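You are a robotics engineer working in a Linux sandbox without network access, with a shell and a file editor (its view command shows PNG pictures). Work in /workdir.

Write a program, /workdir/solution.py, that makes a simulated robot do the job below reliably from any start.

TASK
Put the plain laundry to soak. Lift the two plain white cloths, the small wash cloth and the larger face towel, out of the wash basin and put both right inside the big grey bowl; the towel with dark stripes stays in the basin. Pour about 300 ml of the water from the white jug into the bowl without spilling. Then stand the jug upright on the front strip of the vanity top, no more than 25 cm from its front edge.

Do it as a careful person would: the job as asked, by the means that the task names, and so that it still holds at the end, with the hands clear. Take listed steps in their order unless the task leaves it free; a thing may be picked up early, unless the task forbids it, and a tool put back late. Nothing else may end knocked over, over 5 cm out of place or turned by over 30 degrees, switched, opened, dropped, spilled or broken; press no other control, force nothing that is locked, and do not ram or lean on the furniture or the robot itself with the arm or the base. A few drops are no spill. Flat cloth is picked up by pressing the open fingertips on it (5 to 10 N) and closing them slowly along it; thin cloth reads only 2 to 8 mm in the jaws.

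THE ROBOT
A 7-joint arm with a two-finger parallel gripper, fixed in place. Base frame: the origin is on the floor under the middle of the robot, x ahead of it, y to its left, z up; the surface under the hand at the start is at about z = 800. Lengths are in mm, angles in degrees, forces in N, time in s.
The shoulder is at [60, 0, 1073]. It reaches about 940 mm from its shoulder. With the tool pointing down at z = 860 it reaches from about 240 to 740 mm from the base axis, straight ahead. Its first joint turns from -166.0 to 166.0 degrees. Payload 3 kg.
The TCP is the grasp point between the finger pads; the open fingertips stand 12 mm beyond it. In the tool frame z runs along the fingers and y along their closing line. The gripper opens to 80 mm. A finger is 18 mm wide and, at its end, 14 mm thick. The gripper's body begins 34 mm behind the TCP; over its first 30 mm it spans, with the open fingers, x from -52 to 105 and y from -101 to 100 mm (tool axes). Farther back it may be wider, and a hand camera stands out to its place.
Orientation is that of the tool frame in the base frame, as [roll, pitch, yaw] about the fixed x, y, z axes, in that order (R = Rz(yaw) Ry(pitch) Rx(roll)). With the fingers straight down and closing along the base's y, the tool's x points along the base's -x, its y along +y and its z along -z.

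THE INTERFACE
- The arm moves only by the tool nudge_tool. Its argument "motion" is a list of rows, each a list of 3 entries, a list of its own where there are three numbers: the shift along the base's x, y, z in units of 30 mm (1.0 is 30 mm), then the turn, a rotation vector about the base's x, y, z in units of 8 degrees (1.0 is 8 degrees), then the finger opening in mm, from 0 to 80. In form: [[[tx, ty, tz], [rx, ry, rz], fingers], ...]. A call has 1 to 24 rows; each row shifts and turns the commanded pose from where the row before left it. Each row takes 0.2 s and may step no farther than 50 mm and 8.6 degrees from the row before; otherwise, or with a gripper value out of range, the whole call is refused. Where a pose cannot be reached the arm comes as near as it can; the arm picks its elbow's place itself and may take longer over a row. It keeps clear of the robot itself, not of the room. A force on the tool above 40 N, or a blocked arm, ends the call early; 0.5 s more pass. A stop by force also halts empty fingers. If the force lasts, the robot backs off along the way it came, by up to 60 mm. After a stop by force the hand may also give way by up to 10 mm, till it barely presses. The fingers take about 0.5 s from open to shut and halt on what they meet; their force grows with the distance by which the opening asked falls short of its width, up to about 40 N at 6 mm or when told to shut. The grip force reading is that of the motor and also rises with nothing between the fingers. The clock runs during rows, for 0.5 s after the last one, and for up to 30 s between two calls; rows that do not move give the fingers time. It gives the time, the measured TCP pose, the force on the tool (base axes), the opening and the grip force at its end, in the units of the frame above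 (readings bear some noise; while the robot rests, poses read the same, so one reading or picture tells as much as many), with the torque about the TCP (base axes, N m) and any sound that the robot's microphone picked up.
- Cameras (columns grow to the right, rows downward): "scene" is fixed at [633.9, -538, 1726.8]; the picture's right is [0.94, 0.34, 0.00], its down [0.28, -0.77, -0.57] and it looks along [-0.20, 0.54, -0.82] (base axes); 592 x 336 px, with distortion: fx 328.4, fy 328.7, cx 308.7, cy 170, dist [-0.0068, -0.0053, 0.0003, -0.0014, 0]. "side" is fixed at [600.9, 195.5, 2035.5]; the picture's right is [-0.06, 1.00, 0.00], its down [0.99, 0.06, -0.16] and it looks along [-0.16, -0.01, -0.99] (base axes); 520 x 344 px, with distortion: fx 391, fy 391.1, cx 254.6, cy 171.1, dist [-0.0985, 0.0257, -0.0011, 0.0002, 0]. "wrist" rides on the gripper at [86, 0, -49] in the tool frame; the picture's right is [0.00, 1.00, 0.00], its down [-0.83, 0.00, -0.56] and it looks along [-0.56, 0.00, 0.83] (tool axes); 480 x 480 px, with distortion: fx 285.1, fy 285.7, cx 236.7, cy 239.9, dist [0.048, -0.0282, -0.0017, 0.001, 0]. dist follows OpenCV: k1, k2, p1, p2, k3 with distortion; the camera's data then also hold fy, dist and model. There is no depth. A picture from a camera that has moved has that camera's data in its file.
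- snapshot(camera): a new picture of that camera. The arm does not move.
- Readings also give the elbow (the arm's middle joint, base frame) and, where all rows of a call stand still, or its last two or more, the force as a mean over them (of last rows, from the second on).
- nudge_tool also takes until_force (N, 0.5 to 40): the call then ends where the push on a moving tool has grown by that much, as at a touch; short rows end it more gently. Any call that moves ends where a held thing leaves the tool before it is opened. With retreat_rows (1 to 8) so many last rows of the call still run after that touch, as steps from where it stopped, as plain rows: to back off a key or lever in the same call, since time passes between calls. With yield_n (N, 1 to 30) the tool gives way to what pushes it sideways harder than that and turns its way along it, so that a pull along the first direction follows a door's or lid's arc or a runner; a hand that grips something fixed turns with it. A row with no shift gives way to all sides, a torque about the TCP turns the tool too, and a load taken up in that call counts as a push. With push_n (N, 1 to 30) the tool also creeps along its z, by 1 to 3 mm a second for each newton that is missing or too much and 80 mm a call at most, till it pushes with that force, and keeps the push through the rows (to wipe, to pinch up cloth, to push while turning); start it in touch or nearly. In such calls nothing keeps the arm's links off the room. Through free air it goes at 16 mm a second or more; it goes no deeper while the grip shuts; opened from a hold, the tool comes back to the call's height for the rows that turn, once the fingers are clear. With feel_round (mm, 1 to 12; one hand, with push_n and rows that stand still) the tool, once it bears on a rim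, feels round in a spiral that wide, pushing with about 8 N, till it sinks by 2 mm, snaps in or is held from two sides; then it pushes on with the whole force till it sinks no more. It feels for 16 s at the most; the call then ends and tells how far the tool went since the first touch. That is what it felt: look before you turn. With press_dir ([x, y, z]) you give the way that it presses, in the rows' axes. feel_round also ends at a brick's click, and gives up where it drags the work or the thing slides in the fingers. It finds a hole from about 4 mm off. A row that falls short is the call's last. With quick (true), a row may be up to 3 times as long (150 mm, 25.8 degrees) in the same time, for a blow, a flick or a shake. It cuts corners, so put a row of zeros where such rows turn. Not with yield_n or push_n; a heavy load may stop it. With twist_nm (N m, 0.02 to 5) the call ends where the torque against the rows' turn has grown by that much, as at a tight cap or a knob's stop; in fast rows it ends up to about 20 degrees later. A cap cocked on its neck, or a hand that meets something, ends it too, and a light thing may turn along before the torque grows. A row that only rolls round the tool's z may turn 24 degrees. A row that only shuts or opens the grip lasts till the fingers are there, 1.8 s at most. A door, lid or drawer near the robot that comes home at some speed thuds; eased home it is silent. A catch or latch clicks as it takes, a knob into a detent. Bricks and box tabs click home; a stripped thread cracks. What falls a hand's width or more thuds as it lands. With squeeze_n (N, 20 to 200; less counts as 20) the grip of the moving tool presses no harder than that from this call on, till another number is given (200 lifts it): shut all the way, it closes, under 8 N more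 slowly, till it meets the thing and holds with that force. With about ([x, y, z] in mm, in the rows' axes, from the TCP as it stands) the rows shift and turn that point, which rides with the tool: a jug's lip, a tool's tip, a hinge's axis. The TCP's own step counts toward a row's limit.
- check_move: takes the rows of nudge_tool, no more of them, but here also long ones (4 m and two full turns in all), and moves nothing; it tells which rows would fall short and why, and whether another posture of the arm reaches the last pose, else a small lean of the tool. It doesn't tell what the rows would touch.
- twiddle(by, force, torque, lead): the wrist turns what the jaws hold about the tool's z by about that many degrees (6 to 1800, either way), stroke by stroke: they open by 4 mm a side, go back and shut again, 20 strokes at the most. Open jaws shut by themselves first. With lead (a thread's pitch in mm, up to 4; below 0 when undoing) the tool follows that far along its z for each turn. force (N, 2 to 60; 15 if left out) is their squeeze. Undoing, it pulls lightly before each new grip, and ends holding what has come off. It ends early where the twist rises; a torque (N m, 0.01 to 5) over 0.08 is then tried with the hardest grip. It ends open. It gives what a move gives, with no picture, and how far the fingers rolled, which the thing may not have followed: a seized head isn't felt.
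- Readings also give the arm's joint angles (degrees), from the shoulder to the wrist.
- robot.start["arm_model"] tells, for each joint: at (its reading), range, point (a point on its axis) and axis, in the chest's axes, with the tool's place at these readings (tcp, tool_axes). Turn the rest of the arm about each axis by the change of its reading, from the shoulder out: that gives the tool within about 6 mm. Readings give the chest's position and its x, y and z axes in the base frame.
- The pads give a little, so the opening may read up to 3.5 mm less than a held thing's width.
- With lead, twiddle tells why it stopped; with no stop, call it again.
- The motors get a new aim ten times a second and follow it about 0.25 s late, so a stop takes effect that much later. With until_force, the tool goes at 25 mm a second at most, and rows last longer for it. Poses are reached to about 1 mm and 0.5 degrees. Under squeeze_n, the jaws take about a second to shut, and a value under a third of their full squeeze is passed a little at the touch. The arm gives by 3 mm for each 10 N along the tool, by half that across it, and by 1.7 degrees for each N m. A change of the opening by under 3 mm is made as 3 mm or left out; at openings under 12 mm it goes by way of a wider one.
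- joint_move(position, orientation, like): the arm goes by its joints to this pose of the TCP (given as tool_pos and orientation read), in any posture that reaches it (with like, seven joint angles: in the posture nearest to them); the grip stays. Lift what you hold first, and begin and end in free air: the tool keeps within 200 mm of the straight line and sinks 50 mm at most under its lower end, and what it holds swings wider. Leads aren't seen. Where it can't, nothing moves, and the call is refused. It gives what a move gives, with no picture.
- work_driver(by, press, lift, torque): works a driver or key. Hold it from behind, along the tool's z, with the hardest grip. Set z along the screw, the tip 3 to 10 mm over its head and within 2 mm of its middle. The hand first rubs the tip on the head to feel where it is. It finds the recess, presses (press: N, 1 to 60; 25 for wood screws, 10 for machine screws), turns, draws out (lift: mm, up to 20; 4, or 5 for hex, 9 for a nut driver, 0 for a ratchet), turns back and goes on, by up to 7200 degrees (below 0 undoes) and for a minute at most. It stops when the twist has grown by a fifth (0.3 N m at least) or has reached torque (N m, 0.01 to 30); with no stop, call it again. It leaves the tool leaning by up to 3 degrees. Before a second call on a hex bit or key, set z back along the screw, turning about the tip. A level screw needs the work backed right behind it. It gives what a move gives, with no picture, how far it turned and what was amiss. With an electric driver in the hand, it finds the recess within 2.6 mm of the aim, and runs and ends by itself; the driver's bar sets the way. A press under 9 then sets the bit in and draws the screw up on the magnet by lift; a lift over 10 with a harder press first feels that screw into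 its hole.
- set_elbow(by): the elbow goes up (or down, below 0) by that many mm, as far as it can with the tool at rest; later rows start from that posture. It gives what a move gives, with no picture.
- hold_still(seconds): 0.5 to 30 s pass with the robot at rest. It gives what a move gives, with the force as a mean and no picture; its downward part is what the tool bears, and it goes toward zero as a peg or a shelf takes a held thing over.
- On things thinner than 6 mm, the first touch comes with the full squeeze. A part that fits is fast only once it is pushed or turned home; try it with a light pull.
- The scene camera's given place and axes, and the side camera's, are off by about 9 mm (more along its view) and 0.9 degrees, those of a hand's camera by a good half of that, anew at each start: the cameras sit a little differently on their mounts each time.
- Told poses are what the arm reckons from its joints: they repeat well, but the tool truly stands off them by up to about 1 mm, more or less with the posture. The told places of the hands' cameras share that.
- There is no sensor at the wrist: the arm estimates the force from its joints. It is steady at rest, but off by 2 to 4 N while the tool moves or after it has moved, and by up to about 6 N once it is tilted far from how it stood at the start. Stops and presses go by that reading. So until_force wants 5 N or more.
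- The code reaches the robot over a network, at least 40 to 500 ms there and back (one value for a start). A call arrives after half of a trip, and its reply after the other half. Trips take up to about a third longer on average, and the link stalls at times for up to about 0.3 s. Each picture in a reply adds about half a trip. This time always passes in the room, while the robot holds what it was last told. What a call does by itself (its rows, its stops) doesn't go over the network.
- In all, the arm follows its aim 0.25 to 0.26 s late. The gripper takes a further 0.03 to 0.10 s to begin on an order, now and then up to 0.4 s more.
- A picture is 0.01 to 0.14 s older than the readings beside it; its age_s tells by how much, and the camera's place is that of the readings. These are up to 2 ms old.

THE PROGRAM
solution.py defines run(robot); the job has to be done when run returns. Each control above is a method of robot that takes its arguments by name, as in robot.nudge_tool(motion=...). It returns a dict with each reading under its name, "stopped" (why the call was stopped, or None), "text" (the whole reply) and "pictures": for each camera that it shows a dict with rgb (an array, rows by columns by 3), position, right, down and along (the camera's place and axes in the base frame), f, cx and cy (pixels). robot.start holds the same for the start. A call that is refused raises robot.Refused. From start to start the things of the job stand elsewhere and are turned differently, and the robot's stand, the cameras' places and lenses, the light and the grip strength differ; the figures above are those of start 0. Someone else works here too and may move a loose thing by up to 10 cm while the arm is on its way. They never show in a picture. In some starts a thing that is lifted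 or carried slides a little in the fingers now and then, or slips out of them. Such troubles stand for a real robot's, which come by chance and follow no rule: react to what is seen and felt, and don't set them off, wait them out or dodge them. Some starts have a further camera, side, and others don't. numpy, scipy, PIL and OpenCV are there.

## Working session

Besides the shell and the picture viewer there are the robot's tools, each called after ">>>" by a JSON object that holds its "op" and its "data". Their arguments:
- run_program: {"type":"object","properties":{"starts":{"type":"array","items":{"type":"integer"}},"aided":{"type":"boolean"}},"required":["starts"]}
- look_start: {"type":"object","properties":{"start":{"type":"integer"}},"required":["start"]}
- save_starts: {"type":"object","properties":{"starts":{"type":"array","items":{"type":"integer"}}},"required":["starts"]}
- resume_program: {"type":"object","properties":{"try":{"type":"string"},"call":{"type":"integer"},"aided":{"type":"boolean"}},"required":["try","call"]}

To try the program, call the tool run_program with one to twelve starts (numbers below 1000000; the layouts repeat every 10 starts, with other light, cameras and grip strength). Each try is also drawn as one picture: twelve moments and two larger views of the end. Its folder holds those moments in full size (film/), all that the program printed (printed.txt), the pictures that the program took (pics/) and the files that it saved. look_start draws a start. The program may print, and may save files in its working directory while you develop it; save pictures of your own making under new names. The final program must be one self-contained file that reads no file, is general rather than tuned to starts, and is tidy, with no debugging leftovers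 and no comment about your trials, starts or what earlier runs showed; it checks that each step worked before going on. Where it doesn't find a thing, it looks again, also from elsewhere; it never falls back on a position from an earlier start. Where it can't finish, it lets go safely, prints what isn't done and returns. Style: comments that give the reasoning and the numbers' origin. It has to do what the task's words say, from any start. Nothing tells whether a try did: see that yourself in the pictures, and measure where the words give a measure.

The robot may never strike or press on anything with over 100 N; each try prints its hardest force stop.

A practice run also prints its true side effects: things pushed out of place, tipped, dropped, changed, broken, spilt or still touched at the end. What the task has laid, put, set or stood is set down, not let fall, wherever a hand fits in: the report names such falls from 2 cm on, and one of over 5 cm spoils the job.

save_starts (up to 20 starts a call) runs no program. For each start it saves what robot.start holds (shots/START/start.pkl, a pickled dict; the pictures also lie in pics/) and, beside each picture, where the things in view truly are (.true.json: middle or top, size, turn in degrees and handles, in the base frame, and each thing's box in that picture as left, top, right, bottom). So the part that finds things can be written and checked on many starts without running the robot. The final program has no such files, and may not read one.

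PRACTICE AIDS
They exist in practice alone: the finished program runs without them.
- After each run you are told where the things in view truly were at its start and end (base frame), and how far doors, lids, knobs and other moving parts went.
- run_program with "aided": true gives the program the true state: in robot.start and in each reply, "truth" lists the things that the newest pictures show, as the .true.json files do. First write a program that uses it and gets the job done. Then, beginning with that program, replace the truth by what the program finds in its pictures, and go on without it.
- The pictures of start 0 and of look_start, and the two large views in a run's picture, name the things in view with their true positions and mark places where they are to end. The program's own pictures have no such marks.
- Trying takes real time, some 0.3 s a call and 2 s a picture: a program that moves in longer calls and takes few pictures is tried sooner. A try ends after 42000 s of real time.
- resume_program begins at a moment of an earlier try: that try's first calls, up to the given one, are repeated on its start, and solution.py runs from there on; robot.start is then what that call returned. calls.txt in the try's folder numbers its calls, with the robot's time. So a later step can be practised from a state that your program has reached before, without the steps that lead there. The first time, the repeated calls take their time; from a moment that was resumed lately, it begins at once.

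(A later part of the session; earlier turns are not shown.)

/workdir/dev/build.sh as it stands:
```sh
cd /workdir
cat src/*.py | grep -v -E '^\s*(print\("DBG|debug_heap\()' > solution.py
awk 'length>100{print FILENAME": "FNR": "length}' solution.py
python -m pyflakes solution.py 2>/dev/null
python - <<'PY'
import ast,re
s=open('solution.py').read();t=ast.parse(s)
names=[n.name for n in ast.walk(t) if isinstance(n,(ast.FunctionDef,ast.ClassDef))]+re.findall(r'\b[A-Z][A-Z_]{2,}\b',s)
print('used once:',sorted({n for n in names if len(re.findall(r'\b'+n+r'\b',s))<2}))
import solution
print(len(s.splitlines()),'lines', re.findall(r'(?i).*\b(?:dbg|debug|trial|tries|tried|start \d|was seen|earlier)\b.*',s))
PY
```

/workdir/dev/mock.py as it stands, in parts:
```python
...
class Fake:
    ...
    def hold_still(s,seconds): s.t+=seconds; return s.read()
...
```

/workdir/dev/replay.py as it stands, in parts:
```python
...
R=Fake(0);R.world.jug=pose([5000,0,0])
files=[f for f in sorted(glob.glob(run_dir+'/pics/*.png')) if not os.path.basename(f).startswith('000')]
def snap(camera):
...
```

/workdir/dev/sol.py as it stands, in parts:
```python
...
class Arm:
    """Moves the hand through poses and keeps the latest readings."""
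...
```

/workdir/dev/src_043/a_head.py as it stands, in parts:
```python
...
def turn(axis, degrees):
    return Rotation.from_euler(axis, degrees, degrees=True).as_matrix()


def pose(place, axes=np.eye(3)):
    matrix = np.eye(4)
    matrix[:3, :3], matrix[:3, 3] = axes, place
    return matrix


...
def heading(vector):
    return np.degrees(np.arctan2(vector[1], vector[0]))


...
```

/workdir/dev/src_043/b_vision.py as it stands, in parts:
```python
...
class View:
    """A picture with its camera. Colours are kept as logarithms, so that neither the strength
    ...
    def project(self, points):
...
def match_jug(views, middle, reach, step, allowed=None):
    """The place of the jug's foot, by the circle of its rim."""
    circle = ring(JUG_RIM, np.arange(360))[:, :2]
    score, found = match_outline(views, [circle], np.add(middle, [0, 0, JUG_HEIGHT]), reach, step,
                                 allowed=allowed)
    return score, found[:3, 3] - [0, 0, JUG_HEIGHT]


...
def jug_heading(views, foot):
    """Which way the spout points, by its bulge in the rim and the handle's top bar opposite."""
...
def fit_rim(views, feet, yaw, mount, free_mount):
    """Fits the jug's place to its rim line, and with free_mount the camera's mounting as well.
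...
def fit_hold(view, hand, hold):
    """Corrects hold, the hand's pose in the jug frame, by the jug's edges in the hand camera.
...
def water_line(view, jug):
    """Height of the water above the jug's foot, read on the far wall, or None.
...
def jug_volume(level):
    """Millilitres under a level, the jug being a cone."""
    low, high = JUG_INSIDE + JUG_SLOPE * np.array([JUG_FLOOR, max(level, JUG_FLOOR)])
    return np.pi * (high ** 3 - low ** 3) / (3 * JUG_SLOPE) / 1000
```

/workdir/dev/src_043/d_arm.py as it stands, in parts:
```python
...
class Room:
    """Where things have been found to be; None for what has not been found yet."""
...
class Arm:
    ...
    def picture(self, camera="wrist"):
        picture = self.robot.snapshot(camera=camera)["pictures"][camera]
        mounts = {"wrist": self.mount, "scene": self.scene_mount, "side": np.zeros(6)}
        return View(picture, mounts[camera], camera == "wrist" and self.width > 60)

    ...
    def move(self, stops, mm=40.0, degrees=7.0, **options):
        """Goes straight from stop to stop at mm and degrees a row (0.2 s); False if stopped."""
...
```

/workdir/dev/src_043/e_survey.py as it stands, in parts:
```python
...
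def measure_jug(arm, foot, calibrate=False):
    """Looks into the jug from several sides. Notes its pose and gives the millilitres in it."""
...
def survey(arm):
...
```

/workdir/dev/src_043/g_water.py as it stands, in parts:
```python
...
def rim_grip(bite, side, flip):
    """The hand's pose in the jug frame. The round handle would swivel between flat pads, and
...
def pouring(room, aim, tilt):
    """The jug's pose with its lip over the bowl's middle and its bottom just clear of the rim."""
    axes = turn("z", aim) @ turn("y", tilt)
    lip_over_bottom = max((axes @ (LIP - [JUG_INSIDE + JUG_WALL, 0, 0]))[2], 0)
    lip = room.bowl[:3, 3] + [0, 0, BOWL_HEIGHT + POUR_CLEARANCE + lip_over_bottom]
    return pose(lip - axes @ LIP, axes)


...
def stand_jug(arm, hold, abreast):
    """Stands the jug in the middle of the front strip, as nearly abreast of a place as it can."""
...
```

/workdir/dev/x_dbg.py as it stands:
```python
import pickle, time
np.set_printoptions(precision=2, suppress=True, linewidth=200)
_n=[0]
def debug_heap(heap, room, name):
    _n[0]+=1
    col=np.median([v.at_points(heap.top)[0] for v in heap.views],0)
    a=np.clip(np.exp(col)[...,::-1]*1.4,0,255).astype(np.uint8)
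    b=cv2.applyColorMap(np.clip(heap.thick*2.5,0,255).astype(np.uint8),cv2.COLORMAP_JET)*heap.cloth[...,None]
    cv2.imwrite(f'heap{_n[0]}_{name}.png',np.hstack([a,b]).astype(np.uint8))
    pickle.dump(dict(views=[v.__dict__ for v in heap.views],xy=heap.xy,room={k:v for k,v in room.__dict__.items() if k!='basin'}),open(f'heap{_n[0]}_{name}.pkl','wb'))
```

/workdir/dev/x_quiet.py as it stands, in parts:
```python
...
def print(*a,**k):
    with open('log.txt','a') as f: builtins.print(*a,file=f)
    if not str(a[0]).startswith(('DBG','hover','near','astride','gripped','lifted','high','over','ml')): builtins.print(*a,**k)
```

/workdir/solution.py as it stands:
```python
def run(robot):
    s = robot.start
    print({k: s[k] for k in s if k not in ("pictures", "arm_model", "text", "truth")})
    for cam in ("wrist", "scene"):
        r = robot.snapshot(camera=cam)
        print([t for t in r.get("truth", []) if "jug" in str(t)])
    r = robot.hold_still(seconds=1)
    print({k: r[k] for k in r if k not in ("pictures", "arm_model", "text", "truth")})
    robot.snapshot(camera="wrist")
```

View /workdir/view/m.png

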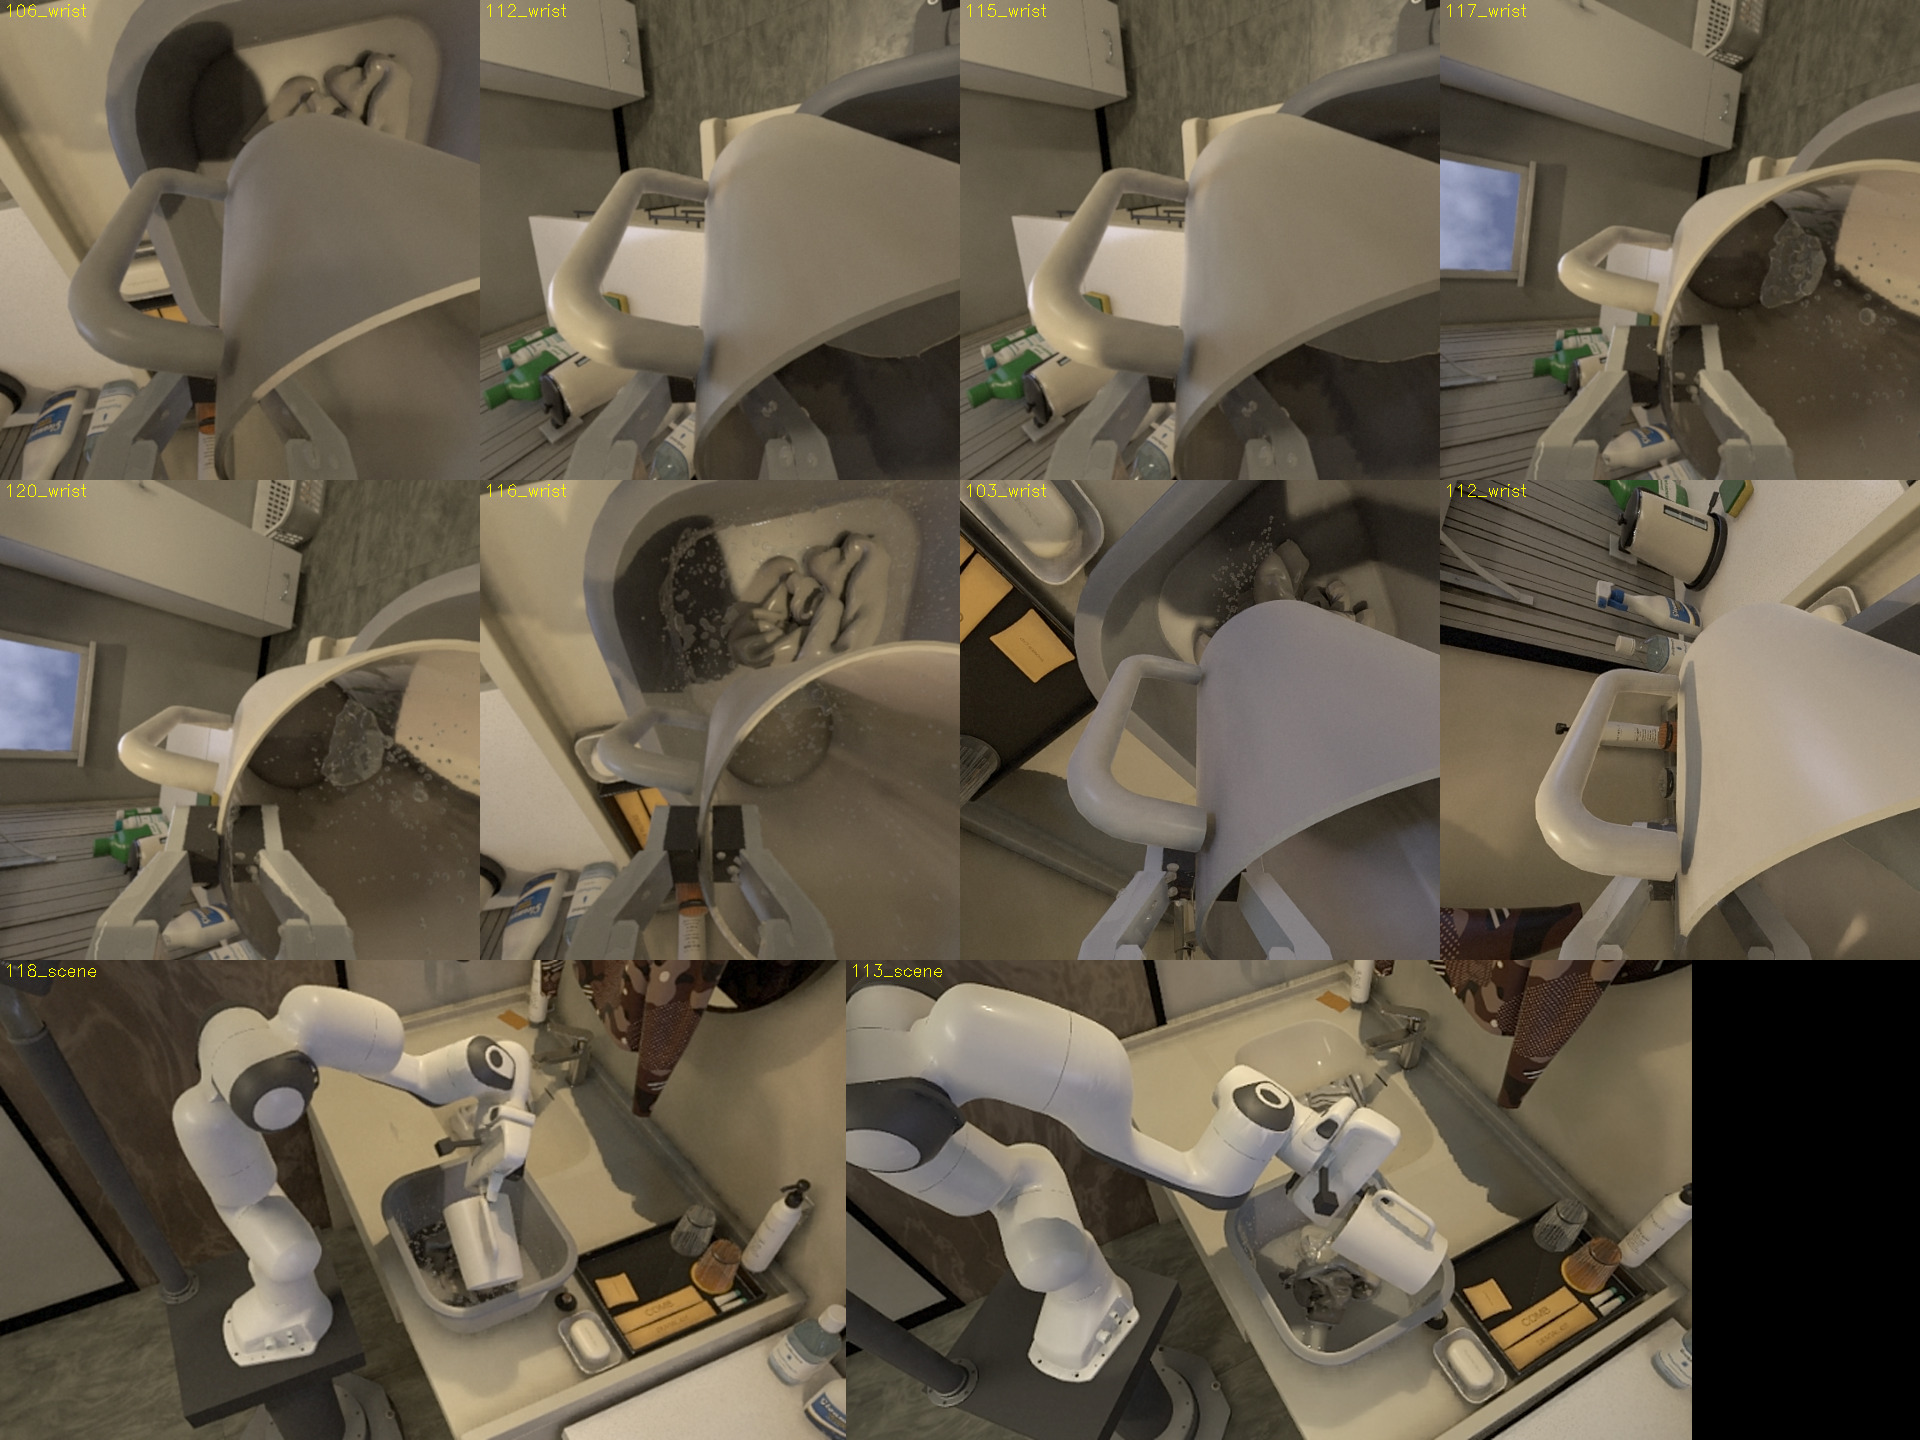

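```bash
cd /workdir && bash dev/build.sh && cat src/*.py dev/x_dbg.py > dev/sol.py && cat dev/judge035.py; sed -n 1,200p dev/mock.py
```

```text
used once: ['INTER_CUBIC', 'INTER_NEAREST', 'TM_CCORR']
1515 lines ['            with suppress(self.robot.Refused):      # then it is tried again at the next look', '    # From 10 mm over the rim on, a touch can only mean that the jug is not where it was seen.']
import numpy as np
# start: bowl (x,y,z,yaw), cloth corners, jug end, strip (x,y,z,yaw)
D={
110:((438,-58,869,-89),[[408,-106,800],[462,-75,815],[407,-11,803],[459,-26,800],[460,-70,814],[435,15,804],[348,-102,801],[396,-80,806]],(360,362,867),(383,191,794,-89)),
111:((227,-433,880,-132),[[205,-462,811],[230,-491,826],[251,-379,811],[250,-447,811],[239,-486,811],[272,-398,811],[166,-379,811],[176,-416,811]],(414,-151,877),(355,-213,805,-132)),
112:((507,-202,874,-94),[[530,-209,853],[553,-207,886],[490,-141,819],[532,-185,852],[500,-213,805],[507,-176,813],[417,-231,806],[461,-241,806]],(481,244,872),(475,50,800,-94)),
113:((468,-234,877,-88),[[470,-305,808],[488,-259,853],[447,-234,824],[467,-224,808],[494,-241,816],[456,-182,810],[408,-176,808],[418,-274,812]],(398,168,874),(409,14,802,-88)),
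114:((433,-228,879,-95),[[432,-281,809],[464,-223,838],[374,-245,827],[434,-242,811],[456,-262,825],[363,-170,812],[343,-149,811],[357,-247,833]],(425,114,876),(403,25,804,-95)),
115:((492,252,882,-38),[[500,247,813],[545,268,826],[459,241,817],[493,301,815],[535,274,813],[449,268,815],[404,211,813],[474,207,817]],(222,419,879),(264,367,807,-38)),
116:((563,81,881,-49),[[560,23,813],[608,39,849],[555,80,838],[565,86,813],[615,89,821],[525,126,815],[501,47,822],[546,49,831]],(205,424,879),(361,238,806,-49)),
117:((434,257,882,-39),[[440,240,861],[414,301,883],[410,213,869],[439,276,854],[431,255,814],[397,255,814],[379,255,814],[443,184,814]],(-18,541,880),(207,374,808,-39)),
118:((433,-159,874,-90),[[450,-231,805],[476,-166,806],[363,-188,805],[473,-182,805],[436,-177,839],[395,-140,811],[367,-96,805],[391,-189,826]],(400,252,871),(385,91,799,-90)),
119:((118,-489,869,-140),[[101,-526,801],[140,-538,838],[117,-452,801],[153,-485,800],[142,-535,800],[114,-442,802],[116,-425,801],[57,-476,802]],(376,-206,867),(278,-290,795,-140)),
}
def loc(f,p):
    a=np.radians(f[3]);d=np.array(p,float)[...,:2]-f[:2]
    return d@np.array([[np.cos(a),-np.sin(a)],[np.sin(a),np.cos(a)]])
for s,(b,c,j,st) in D.items():
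    l=loc(b,c)
    print(s,'cloth corners max |x|,|y| in bowl',abs(l).max(0).round(),'top z under rim',b[2]+75-max(p[2] for p in c),'jug in strip frame',loc(st,j).round(),'jug mid above top',j[2]-st[2])
"kinematic dry run: perception is replaced by the truth"
import os; os.environ['OMP_NUM_THREADS']='1'; os.environ['OPENBLAS_NUM_THREADS']='1'
import sys,copy,pickle,traceback; sys.path.insert(0,'/workdir/dev')
import sol; from sol import *
cv2.setNumThreads(1)
D=pickle.load(open('/workdir/runs/006_start0/basin.pkl','rb'))
_r=Room(); [setattr(_r,k,D[k]) for k in('top','bowl','jug','vanity')]
sol.print=lambda *a,**k:None
RealHeap=sol.Heap
H0=RealHeap([View(p,D['mount'],True) for p in D['pics'][5:]],_r,grid(BASIN_MIDDLE,BASIN_HALF+40,CELL),110)
STARTS=[pickle.load(open(f'/workdir/shots/{s}/start.pkl','rb')) for s in range(10)]
class Fake:
    class Refused(Exception): pass
    def __init__(s,seed):
        g=s.g=np.random.default_rng(seed); s.start=STARTS[seed%10]; s.m=ArmModel(s.start)
        s.q=np.array(s.start['joint angles'],float); s.cmd=pose(s.start['tool_pos'],turn('xyz',s.start['orientation'])); s.t=0; s.w=80.
        yaw=g.uniform(-52,52); sh=np.array([g.uniform(-295,-185),g.uniform(-400,-150),g.uniform(263,283)])
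        w=s.world=Room(); w.vanity=pose(s.m.points[0],turn('z',yaw))@pose(-sh); w.top=w.vanity[2,3]
        w.bowl=w.vanity@pose([178,-443,0],turn('z',90))
        if seed%4==3: w.bowl=w.vanity@pose([178+g.uniform(-30,40),-443+g.uniform(-90,60),0],turn('z',90+g.uniform(-20,20)))
        while True:
            j=[g.uniform(55,236),g.uniform(-170,120),0]; w.jug=w.vanity@pose(j,turn('z',g.uniform(-180,180)))
            if outside_bowl(w.bowl,w.jug[:3,3])>100: break
        s.desc='yaw %.0f sh %s jug %s %.0f'%(yaw,sh.round(),np.round(j),heading(w.jug[:,0])-yaw)
        s.held=None; s.cloths=0; s.ml=400; s.worst=99; s.spare=99; s.notes=[]; s.calls=0
    def read(s,stopped=None):
        T=s.tool(); return {'time':round(s.t,1),'tool_pos':T[:3,3],'orientation':Rotation.from_matrix(T[:3,:3]).as_euler('xyz',degrees=True),'width':s.w,'joint angles':s.q.copy(),'stopped':stopped}
    def tool(s): return s.m.moves(s.q[None])[0,6]@s.m.tool
    def hold_still(s,seconds): s.t+=seconds; return s.read()
    def joint_move(s,position,orientation,like):
        s.cmd=pose(position,turn('xyz',orientation)); q=np.array(like,float)[None]
        for _ in range(40): q,miss=s.m.step(q,s.cmd[None])
        s.q=q[0]; s.t+=3; return s.read()
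    def nudge_tool(s,motion,**k):
        assert 1<=len(motion)<=24; s.calls+=1
        for d,r,f in motion:
            assert np.linalg.norm(d)*30<=50 and np.linalg.norm(r)*8<=8.6,(d,r)
            s.cmd=pose(s.cmd[:3,3]+np.array(d)*30,Rotation.from_rotvec(np.array(r)*8,degrees=True).as_matrix()@s.cmd[:3,:3]); q=s.q[None]
            for _ in range(4): q,miss=s.m.step(q,s.cmd[None]); q=np.clip(q,s.m.range[:,0],s.m.range[:,1])
            s.q=q[0]; s.t+=0.2
            sp=np.minimum(s.q-s.m.range[:,0],s.m.range[:,1]-s.q)
            if sp.min()<s.spare: s.spare=sp.min(); s.sj=(sp.argmin()+1,round(s.t))
            if miss[0]>0.02: s.cmd=s.tool(); s.notes.append('short@%.0f'%s.t); return s.read('short')
            balls=s.m.carried(s.m.moves(q)[:,s.m.carriers],s.m.balls)
            gp=(s.world.distance(balls,not isinstance(s.held,np.ndarray))-s.m.radii).min()
            if gp<s.worst: s.worst=gp; s.wt=s.t
            if isinstance(s.held,np.ndarray):
                s.world.jug=s.tool()@np.linalg.inv(s.held); s.ml=min(s.ml,np.interp(-np.degrees(np.arccos(min(s.world.jug[2,2],1))),np.negative(AT_TILT),STAYS))
                if f==0 and k.get('until_force') and s.world.jug[2,3]<s.world.top-1: return s.read('touch')
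            if f==0 and s.held is None:
                s.held=np.linalg.inv(s.world.jug)@s.tool() if flat_distance(s.tool(),s.world.jug)<70 else 'cloth'; s.w=4.6
            elif f>0:
                if isinstance(s.held,str): s.cloths+=1
                elif s.held is not None: s.world.jug[2,3]=s.world.top
                s.held=None; s.w=f
        s.t+=0.8; return s.read()
    def snapshot(s,camera):
        s.t+=0.3; C=s.tool()@pose(CAMERA_PLACE,turn('y',-CAMERA_LEAN)@turn('z',90))
        return {'pictures':{camera:dict(rgb=np.zeros((8,8,3),np.uint8),position=C[:3,3],right=C[:3,0],down=C[:3,1],along=C[:3,2],f=285,cx=240,cy=240)}}
def one(seed):
    R=Fake(seed); w=R.world; out=[]
    sol.print=lambda *a,**k: out.append(' '.join(map(str,a)))
    sol.debug_heap=lambda *a:None
    sol.match_bowl=lambda v,m,r:(0.8,pose([*w.bowl[:2,3],m[2]],w.bowl[:3,:3]))
    sol.match_jug=lambda v,m,*a,**k:(0.8-abs(m[2]-w.top)/1000,np.r_[w.jug[:2,3],m[2]])
    sol.match_front_edge=lambda v,b:(900,w.vanity@pose([0,into_frame(w.vanity,b[:3,3])[1],b[2,3]-w.top]))
    sol.match_basin=lambda v,e:(0.6,raised(w.vanity,e[2,3]-w.top))
    sol.fit_rim=lambda v,f,y,m,fr:(w.jug.copy(),np.ones(6)*1e-6,0.6)
    sol.jug_heading=lambda v,f:(0.7,heading(w.jug[:,0]))
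    lv=np.arange(3,140,.1); sol.water_line=lambda v,j:np.interp(R.ml,[jug_volume(l) for l in lv],lv)
    sol.fit_hold=lambda v,hand,hold:(np.linalg.inv(w.jug)@R.tool(),0.8)
    class FH(RealHeap):
        def __init__(s,views,room,xy,highest):
            s.views,s.frame,s.xy=views,room.vanity,xy; bare=into_base(room.vanity,at_height(xy,vanity_height(xy))); x,y=xy[...,0],xy[...,1]
            if xy.shape==H0.xy.shape:
                th=H0.thick*(basin_radius(xy)<0.93)*(x>340)
                if R.cloths>=1: th=th*(y>-40)*(np.hypot(x-482,y-39)<135)
                if R.cloths==1: th=np.maximum(th,27*np.exp(-((x-505)/35)**2)*(abs(y+140)<100) if seed%2 else 55*np.exp(-(np.hypot(x-468,y+147)/50)**2))
            else: th=80*np.exp(-(np.linalg.norm((bare-w.bowl[:3,3])[...,:2],axis=-1)/55)**2)*(R.cloths>0)
            s.cloth=th>10; s.thick=th*s.cloth; s.top=at_height(bare[...,:2],room.ground(bare)+s.thick)
        def stripes(s): return into_base(s.frame,[482,39,-76]) if s.xy.shape==H0.xy.shape else None
        def spots_over_rim(s,b): return []
    sol.Heap=FH
    pb=iter([seed%3>0,seed%6>0]*9); sol.pads_bare=lambda a:next(pb)
    look=Arm.look
    def lk(self,*a,**k):
        v=look(self,*a,**k)
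        if v is None: R.notes.append('nolook%s@%.0f'%(np.round([a[1],*a[3:]]).astype(int).tolist(),R.t))
        return v
    Arm.look=lk
    try: sol.run(R); err=' / '.join(o for o in out if not o.startswith('DBG'))
    except Exception as e: err=traceback.format_exc()[-500:]
    Arm.look=look
    ok=R.cloths==2 and abs(R.ml-100)<10 and R.held is None and R.worst>4 and 'Not done' not in err and 'Traceback' not in err and 'Error' not in err
    return ok,seed,R.desc,'t %.0f gap %.0f@%.0f spare %.0f %s'%(R.t,R.worst,R.wt,R.spare,tuple(map(int,R.sj))),R.notes,err if not ok else '',out,R.t,R.spare
if __name__=='__main__':
    import multiprocessing as mp
    a,b=int(sys.argv[1]),int(sys.argv[2])
    with mp.Pool() as p: res=p.map(one,range(a,b),1)
    if b-a==1: print('\n'.join(res[0][6]))
    for r in [r for r in res if not r[0] or r[4] or b-a==1][:14]: print(*r[:4],r[4][:4],r[5])
    print(sum(r[0] for r in res),'of',len(res),'mean t',np.mean([r[7] for r in res]),'spare<1:',sum(r[8]<1 for r in res))
```

```bash
cd /workdir && cat > dev/rs.py <<'E'
"replays the survey of a run from its pictures; caches mount and room"
import sys;sys.path.insert(0,'/workdir/dev')
import mock,sol,glob,json,pickle,os
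from mock import *
from PIL import Image
def load(f):
    d=json.load(open(f[:-4]+'.json'));d['rgb']=np.array(Image.open(f).convert('RGB'));return d
def surveyed(run_dir):
    c=f'/workdir/dev/cache/{os.path.basename(run_dir)}.pkl'
    if os.path.exists(c): return pickle.load(open(c,'rb'))
    start=int(run_dir.split('start')[1])
    R=Fake(start%10);R.world.jug=pose([5000,0,0])
    files=[f for f in sorted(glob.glob(run_dir+'/pics/*.png')) if not os.path.basename(f).startswith('000')]
    def snap(camera):
        f=files.pop(0);assert camera in f,(f,camera);return {'pictures':{camera:load(f)}}
    R.snapshot=snap
    arm=Arm(R,Room());sol.survey(arm)
    # camera place in the tool frame, from the start picture (tool points straight down there)
    r=dict(mount=arm.mount,top=arm.room.top,vanity=arm.room.vanity,bowl=arm.room.bowl,jug=arm.room.jug)
    os.makedirs('/workdir/dev/cache',exist_ok=True);pickle.dump(r,open(c,'wb'));return r
def safe(d):
    try: return d,surveyed(d)['mount']
    except Exception as e: return d,repr(e)
if __name__=='__main__':
    import multiprocessing as mp
    with mp.Pool() as p:
        for r in p.imap(safe,sys.argv[1:]): print(*r)
E
nproc; time python dev/rs.py runs/043_start13? runs/036_start12? runs/035_start11?
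```

```text
2
runs/043_start130 [ 3.55  3.02  0.89 -0.03  0.4  -0.09]
runs/043_start131 [-1.16 -2.25 -1.02 -0.29 -0.47 -0.82]
runs/043_start132 [-3.18  0.67 -9.12 -0.11 -0.07  0.07]
runs/043_start133 [ 2.66  7.32  1.5  -0.44 -0.02 -0.5 ]
runs/043_start134 [ 0.62 -0.31 -4.91  0.55 -0.43 -0.34]
runs/043_start135 [ 4.56 -4.93 -2.99  0.15 -0.23 -0.52]
runs/043_start136 [ 3.29  0.07  2.27 -0.02  0.49 -0.29]
runs/043_start137 [-0.69 -4.41  6.15 -0.3   0.17 -0.19]
runs/043_start138 [-2.62  4.39 10.25  0.    0.22 -0.23]
runs/043_start139 [-4.09 -1.06 -4.14  0.32  0.59 -0.  ]
runs/036_start120 [ 0.38 -1.31  6.65  0.4  -0.06  0.27]
runs/036_start121 [-1.97  0.7  -0.29  0.1   0.18 -0.02]
runs/036_start122 [-0.91  0.29  0.6  -0.02  0.08  0.18]
runs/036_start123 [ 1.19  2.6   2.87  0.24  0.22 -0.42]
runs/036_start124 [-3.1  -3.55 -9.75 -0.32 -0.04 -0.12]
runs/036_start125 [-1.53  7.72  0.18 -0.12  0.09 -0.15]
runs/036_start126 [-2.43  0.72  7.64  0.1   0.13 -0.22]
runs/036_start127 [-1.9  -0.08 -6.73  0.32 -0.17  0.59]
runs/036_start128 [ 0.27 -2.78 -1.39 -0.35 -0.17 -0.8 ]
runs/036_start129 [ 2.65 -0.88  0.65  0.68 -0.33  0.07]
runs/035_start110 [-1.65 -3.28 -4.25  0.17 -0.12 -0.14]
runs/035_start111 [ 0.09  4.83 -2.83  0.36  0.2  -0.15]
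runs/035_start112 [ 1.48  5.23 -9.75  0.22  0.79  0.9 ]
runs/035_start113 [-0.2  -1.29 -4.11  0.37  0.44  0.13]
runs/035_start114 [ 2.21  0.21 -6.6  -0.27 -0.19 -0.  ]
runs/035_start115 [-2.51 -2.89 -5.06  0.34 -0.05 -0.28]
runs/035_start116 [-1.9   0.51  7.09  0.12  0.51 -0.58]
runs/035_start117 [  2.87   1.11 -15.74  -0.48   0.05   0.87]
runs/035_start118 [ 3.85  0.44  8.05 -0.66  0.16 -0.17]
runs/035_start119 [ 0.93  7.02  7.5   0.42  0.74 -0.24]
real	1m4.765s
user	2m1.848s
sys	0m3.451s
```

>>> {"op": "save_starts", "data": {"starts": [130,131]}}

```text
shots/130: start.pkl, pics/000_scene.true.json, pics/000_wrist.true.json, pics/000_side.true.json
shots/131: start.pkl, pics/000_scene.true.json, pics/000_wrist.true.json, pics/000_side.true.json
```

```bash
cd /workdir && cat > dev/u1.py <<'E'
from rs import *
d='/workdir/runs/043_start131';S=surveyed(d);out=[]
for pics,foot in ((('088','090'),[380,-174]),(('123','126'),[400,-181]),(('156','159'),[400,-181])):
    vs=[View(load(f'{d}/pics/{p}_wrist.png'),S['mount'],True) for p in pics]
    feet=[match_jug([v],[*foot,S['top']],130,2.0)[1] for v in vs];yaw=0
    for _ in range(2):
        jug,m,share=fit_rim(vs,feet,yaw,S['mount'],False);sc,yaw=jug_heading(vs,jug[:3,3]);jug,feet=pose(jug[:3,3],turn('z',yaw)),[jug[:3,3]]*2
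    lv=[water_line(v,jug) for v in vs]
    print(pics,jug[:3,3],yaw,share,sc,lv,[jug_volume(l) for l in lv if l is not None],S['top'])
    row=[]
    for v,p in zip(vs,pics):
        c=v.project(jug[:3,3]+[0,0,100]).astype(int);im=cv2.imread(f'{d}/pics/{p}_wrist.png')[c[1]-100:c[1]+100,c[0]-100:c[0]+100]
        row.append(cv2.resize(np.clip(im*1.5,0,255).astype(np.uint8),None,fx=2.7,fy=2.7,interpolation=cv2.INTER_CUBIC))
    out.append(np.vstack(row))
cv2.imwrite('/workdir/view/m.png',np.hstack(out))
E
cd dev && python u1.py
```

```text
('088', '090') [ 385.54 -154.72  804.14] 74.0 0.3626373626373626 0.6840092608180157 [np.float64(53.0), np.float64(54.0)] [np.float64(388.70637076618993), np.float64(396.9514416363239)] 804.0928318769222
('123', '126') [ 394.55 -162.42  804.72] 105.0 0.5934065934065934 0.5313881756289491 [np.float64(26.5), np.float64(27.5)] [np.float64(177.00277964171448), np.float64(184.75639683226737)] 804.0928318769222
('156', '159') [ 395.18 -162.47  803.45] 105.0 0.5054945054945055 0.5213275779512901 [np.float64(8.0), np.float64(8.0)] [np.float64(36.830037402549074), np.float64(36.830037402549074)] 804.0928318769222
```

View /workdir/view/m.png

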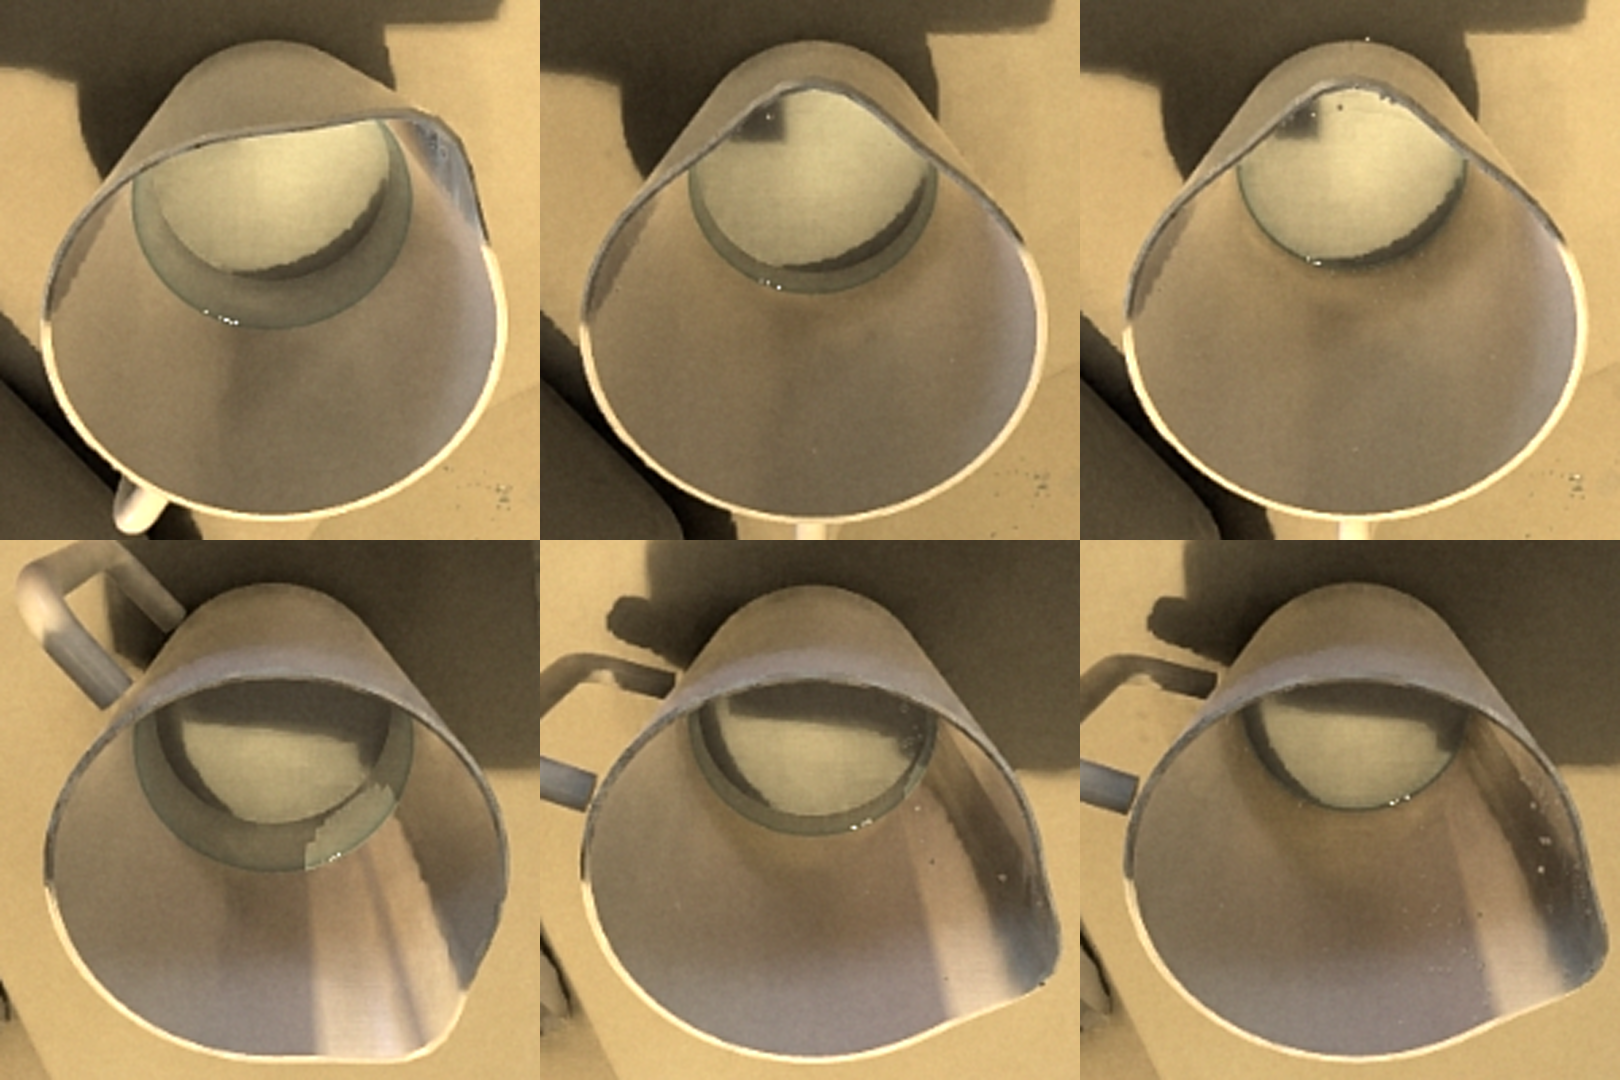

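```bash
cd /workdir && cat > dev/state.py <<'E'
import sys,pickle,numpy as np
S=pickle.load(open(f'/workdir/dev/cache/{sys.argv[1]}.pkl','rb'))
print('STATE =',{k:np.asarray(v).tolist() for k,v in S.items()})
print('''
def restored(robot):
    arm = Arm(robot, Room()); room = arm.room
    arm.mount = np.array(STATE["mount"]); room.top = STATE["top"]
    room.vanity, room.bowl, room.jug = (np.array(STATE[k]) for k in ("vanity", "bowl", "jug"))
    arm.opening = 0.0 if arm.width < 20 else 80.0
    return arm
''')
E
cat > dev/probe_131.py <<'E'
def run(robot):
    arm = restored(robot); room = arm.room
    arm.reading = robot.hold_still(seconds=3.5)
    view = arm.picture()
    hold, sharp = max((fit_hold(view, arm.pose, rim_grip(b, s, f)) for b in (8, 14) for s in (1, -1) for f in (1, -1)), key=lambda r: r[1])
    jug = arm.pose @ np.linalg.inv(hold)
    reached = np.degrees(np.arccos(jug[2, 2])); aim = heading(jug[:, 2])
    print(hold, sharp, reached, aim, heading(jug[:, 1]) - 90, arm.width)
    arm.move([pouring(room, aim, a) @ hold for a in np.linspace(reached, 0, 18)[1:]], **CARRY_PACE)
    stand_jug(arm, hold, room.jug[:3, 3])
    print(measure_jug(arm, room.jug[:3, 3]))
E
(cat src/*.py dev/x_dbg.py; python dev/state.py 043_start131; cat dev/probe_131.py) > solution.py; python -c "import solution"
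```

```text
(no output)
```

>>> {"op": "resume_program", "data": {"try": "043_start131", "call": 90, "aided": true}}

```text
start 131: the program crashed; ended at 201 s after 23 calls; force stops 0; side effects: jug tipped; spilled 65 ml or g; jug was dropped, not set down; something was spilt; picture: runs/048_start131/film.png
truly, at the start (base frame, mm): small wash cloth middle [675.0, -417.0, 719.0], its own corners [[582.0, -475.0, 762.0], [671.0, -484.0, 726.0], [739.0, -328.0, 698.0], [768.0, -349.0, 697.0]], 26% lying open; soaking bowl middle [227.0, -433.0, 878.0], turned -132.0 degrees; white face towel middle [699.0, -374.0, 726.0], its own corners [[813.0, -407.0, 760.0], [752.0, -329.0, 709.0], [583.0, -298.0, 723.0], [635.0, -263.0, 715.0]], 21% lying open; white jug middle [380.0, -174.0, 876.0], turned -106.0 degrees
truly, at the end (base frame, mm): small wash cloth middle [203.0, -435.0, 832.0], its own corners [[161.0, -442.0, 809.0], [226.0, -474.0, 842.0], [207.0, -409.0, 820.0], [228.0, -433.0, 809.0]], 17% lying open; soaking bowl middle [227.0, -434.0, 878.0], turned -132.0 degrees; white face towel middle [258.0, -427.0, 837.0], its own corners [[221.0, -467.0, 815.0], [240.0, -389.0, 823.0], [276.0, -402.0, 839.0], [171.0, -385.0, 820.0]], 17% lying open; white jug middle [826.0, -222.0, 762.0], turned -169.0 degrees; front strip of the vanity top top [355.0, -213.0, 803.0], turned -132.0 degrees
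truly, parts that move: dryer switch slides from 0 (shut) to 12 (open) mm: -0 at the start, -0 to -0 on the way, -0 at the end
[[ -0.4    0.92   0.05 -51.41]
 [  0.92   0.39   0.03 -22.77]
 [  0.01   0.06  -1.   133.95]
 [  0.     0.     0.     1.  ]] 0.5418874 73.24567811268838 79.74124072983693 79.31133698829217 4.3
DBG hold [2.6 1.6] 0.62 2.9 25.0 166.5
DBG rate 49 49 1.1272574977801217 22.807076177955025 21.996991511460386
DBG hold [17.4 10.6] 0.85 2.9 25.0 171.4
DBG stop 176.9 stopped in row 7: the force on the tool changed by as much as was asked; the commanded pose now lies on the row's line, as far along as the tool got
DBG down 1.4 [0.9, -1.6, -0.2] stopped in row 7: the force on the tool changed by as much as was asked; the commanded pose now lies on the row's line, as far along as the tool got
DBG spot 0.35595128 [ 477.45 -217.39  804.09]
DBG spot 0.21009481 [ 379.45 -143.39  804.09]
DBG spot 0.35881883 [389.95 -48.89 804.09]
DBG spot 0.34653807 [ 342.34 -245.81  804.09]
DBG spot 0.41238713 [600.32 141.03 804.09]
DBG unwind [-44.4   2.2 -40.8  82.6   1.1 114.5  -1.1] [-84.05   1.66  -0.05  82.65   0.07 114.49  -0.07] [-66.4, 1.7, -18.0, 82.8, 0.3, 114.4, -0.5]
DBG spot 0.3598484 [  68.83 -582.67  804.09]
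Traceback (most recent call last):
  File "solution.py", line 1568, in run
    print(measure_jug(arm, room.jug[:3, 3]))
          ~~~~~~~~~~~^^^^^^^^^^^^^^^^^^^^^^
  File "solution.py", line 1061, in measure_jug
    foot = search_jug(arm)
  File "solution.py", line 1030, in search_jug
    raise GiveUp("the white jug was not found standing on the top")
<run_path>.GiveUp: the white jug was not found standing on the top
```

```bash
cd /workdir && bash dev/build.sh >/dev/null; ls -la --time-style=full-iso runs/047* runs/048_start131 runs/048_start131/pics runs/048_start131/film | cut -c30-; cat runs/048_start131/calls.txt | tail -24 | tr '\n' ';'; ls -ld --time-style=full-iso runs/04[3-8]*/solution.py runs/04[3-8]*/film.png | cut -c30-
```

```text
 4096 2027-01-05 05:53:51.476862864 +0000 .
 4096 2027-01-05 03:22:24.168581895 +0000 ..
 2334 1970-01-01 00:00:00.000000000 +0000 calls.txt
 4096 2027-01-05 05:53:51.444862863 +0000 film
29486 1970-01-01 00:00:00.000000000 +0000 film.png
 4096 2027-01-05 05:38:39.823767566 +0000 pics
 1746 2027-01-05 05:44:11.916844945 +0000 printed.txt
78065 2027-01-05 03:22:24.176720033 +0000 solution.py



96 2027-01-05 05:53:51.444862863 +0000 .
96 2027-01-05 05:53:51.476862864 +0000 ..
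05 1970-01-01 00:00:00.000000000 +0000 00_155s.png
05 1970-01-01 00:00:00.000000000 +0000 01_155s.png
19 1970-01-01 00:00:00.000000000 +0000 02_167s.png
19 1970-01-01 00:00:00.000000000 +0000 03_167s.png
84 1970-01-01 00:00:00.000000000 +0000 04_177s.png
84 1970-01-01 00:00:00.000000000 +0000 05_177s.png
31 1970-01-01 00:00:00.000000000 +0000 06_187s.png
31 1970-01-01 00:00:00.000000000 +0000 07_187s.png
18 1970-01-01 00:00:00.000000000 +0000 08_199s.png
18 1970-01-01 00:00:00.000000000 +0000 09_199s.png
19 1970-01-01 00:00:00.000000000 +0000 10_201s.png
19 1970-01-01 00:00:00.000000000 +0000 11_201s.png



96 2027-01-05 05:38:39.823767566 +0000 .
96 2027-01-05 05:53:51.476862864 +0000 ..
77 1970-01-01 00:00:00.000000000 +0000 114_wrist.json
84 1970-01-01 00:00:00.000000000 +0000 114_wrist.png
71 1970-01-01 00:00:00.000000000 +0000 117_wrist.json
48 1970-01-01 00:00:00.000000000 +0000 117_wrist.png
71 1970-01-01 00:00:00.000000000 +0000 119_wrist.json
78 1970-01-01 00:00:00.000000000 +0000 119_wrist.png
74 1970-01-01 00:00:00.000000000 +0000 126_wrist.json
52 1970-01-01 00:00:00.000000000 +0000 126_wrist.png
73 1970-01-01 00:00:00.000000000 +0000 129_wrist.json
95 1970-01-01 00:00:00.000000000 +0000 129_wrist.png
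74 1970-01-01 00:00:00.000000000 +0000 131_wrist.json
16 1970-01-01 00:00:00.000000000 +0000 131_wrist.png
73 1970-01-01 00:00:00.000000000 +0000 133_wrist.json
36 1970-01-01 00:00:00.000000000 +0000 133_wrist.png
72 1970-01-01 00:00:00.000000000 +0000 135_wrist.json
74 1970-01-01 00:00:00.000000000 +0000 135_wrist.png
73 1970-01-01 00:00:00.000000000 +0000 138_wrist.json
85 1970-01-01 00:00:00.000000000 +0000 138_wrist.png
90 156.5 s nudge_tool;91 160.7 s hold_still;92 160.8 s snapshot;93 166.5 s nudge_tool;94 166.7 s snapshot;95 171.4 s nudge_tool;96 171.6 s snapshot;97 174.6 s nudge_tool;98 176.9 s nudge_tool;99 177.9 s nudge_tool;100 179.6 s nudge_tool;101 182.5 s nudge_tool;102 182.6 s snapshot;103 186.6 s nudge_tool;104 186.8 s snapshot;105 189.1 s nudge_tool;106 189.3 s snapshot;107 191.2 s nudge_tool;108 191.4 s snapshot;109 194.2 s nudge_tool;110 194.4 s snapshot;111 198.9 s nudge_tool;112 199.0 s snapshot;113 201.1 s joint_move;521 1970-01-01 00:00:00.000000000 +0000 runs/043_start130/film.png
692 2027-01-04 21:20:45.878315449 +0000 runs/043_start130/solution.py
476 1970-01-01 00:00:00.000000000 +0000 runs/043_start131/film.png
692 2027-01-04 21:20:31.125485150 +0000 runs/043_start131/solution.py
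583 1970-01-01 00:00:00.000000000 +0000 runs/043_start132/film.png
692 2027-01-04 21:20:15.351071063 +0000 runs/043_start132/solution.py
295 1970-01-01 00:00:00.000000000 +0000 runs/043_start133/film.png
692 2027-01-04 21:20:30.337837057 +0000 runs/043_start133/solution.py
426 1970-01-01 00:00:00.000000000 +0000 runs/043_start134/film.png
692 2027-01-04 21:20:31.783604841 +0000 runs/043_start134/solution.py
102 1970-01-01 00:00:00.000000000 +0000 runs/043_start135/film.png
692 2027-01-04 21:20:30.720941758 +0000 runs/043_start135/solution.py
794 1970-01-01 00:00:00.000000000 +0000 runs/043_start136/film.png
692 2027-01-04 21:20:16.026312330 +0000 runs/043_start136/solution.py
791 1970-01-01 00:00:00.000000000 +0000 runs/043_start137/film.png
692 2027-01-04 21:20:16.439659855 +0000 runs/043_start137/solution.py
140 1970-01-01 00:00:00.000000000 +0000 runs/043_start138/film.png
692 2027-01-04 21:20:46.128168521 +0000 runs/043_start138/solution.py
156 1970-01-01 00:00:00.000000000 +0000 runs/043_start139/film.png
692 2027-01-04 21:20:16.231555379 +0000 runs/043_start139/solution.py
174 1970-01-01 00:00:00.000000000 +0000 runs/044_start130/film.png
421 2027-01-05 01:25:57.470478320 +0000 runs/044_start130/solution.py
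653 1970-01-01 00:00:00.000000000 +0000 runs/045_start130/film.png
421 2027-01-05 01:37:24.681225316 +0000 runs/045_start130/solution.py
610 1970-01-01 00:00:00.000000000 +0000 runs/046_start131/film.png
421 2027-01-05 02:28:48.002125711 +0000 runs/046_start131/solution.py
486 1970-01-01 00:00:00.000000000 +0000 runs/048_start131/film.png
065 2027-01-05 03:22:24.176720033 +0000 runs/048_start131/solution.pyls: cannot access 'runs/047*': No such file or directory
```

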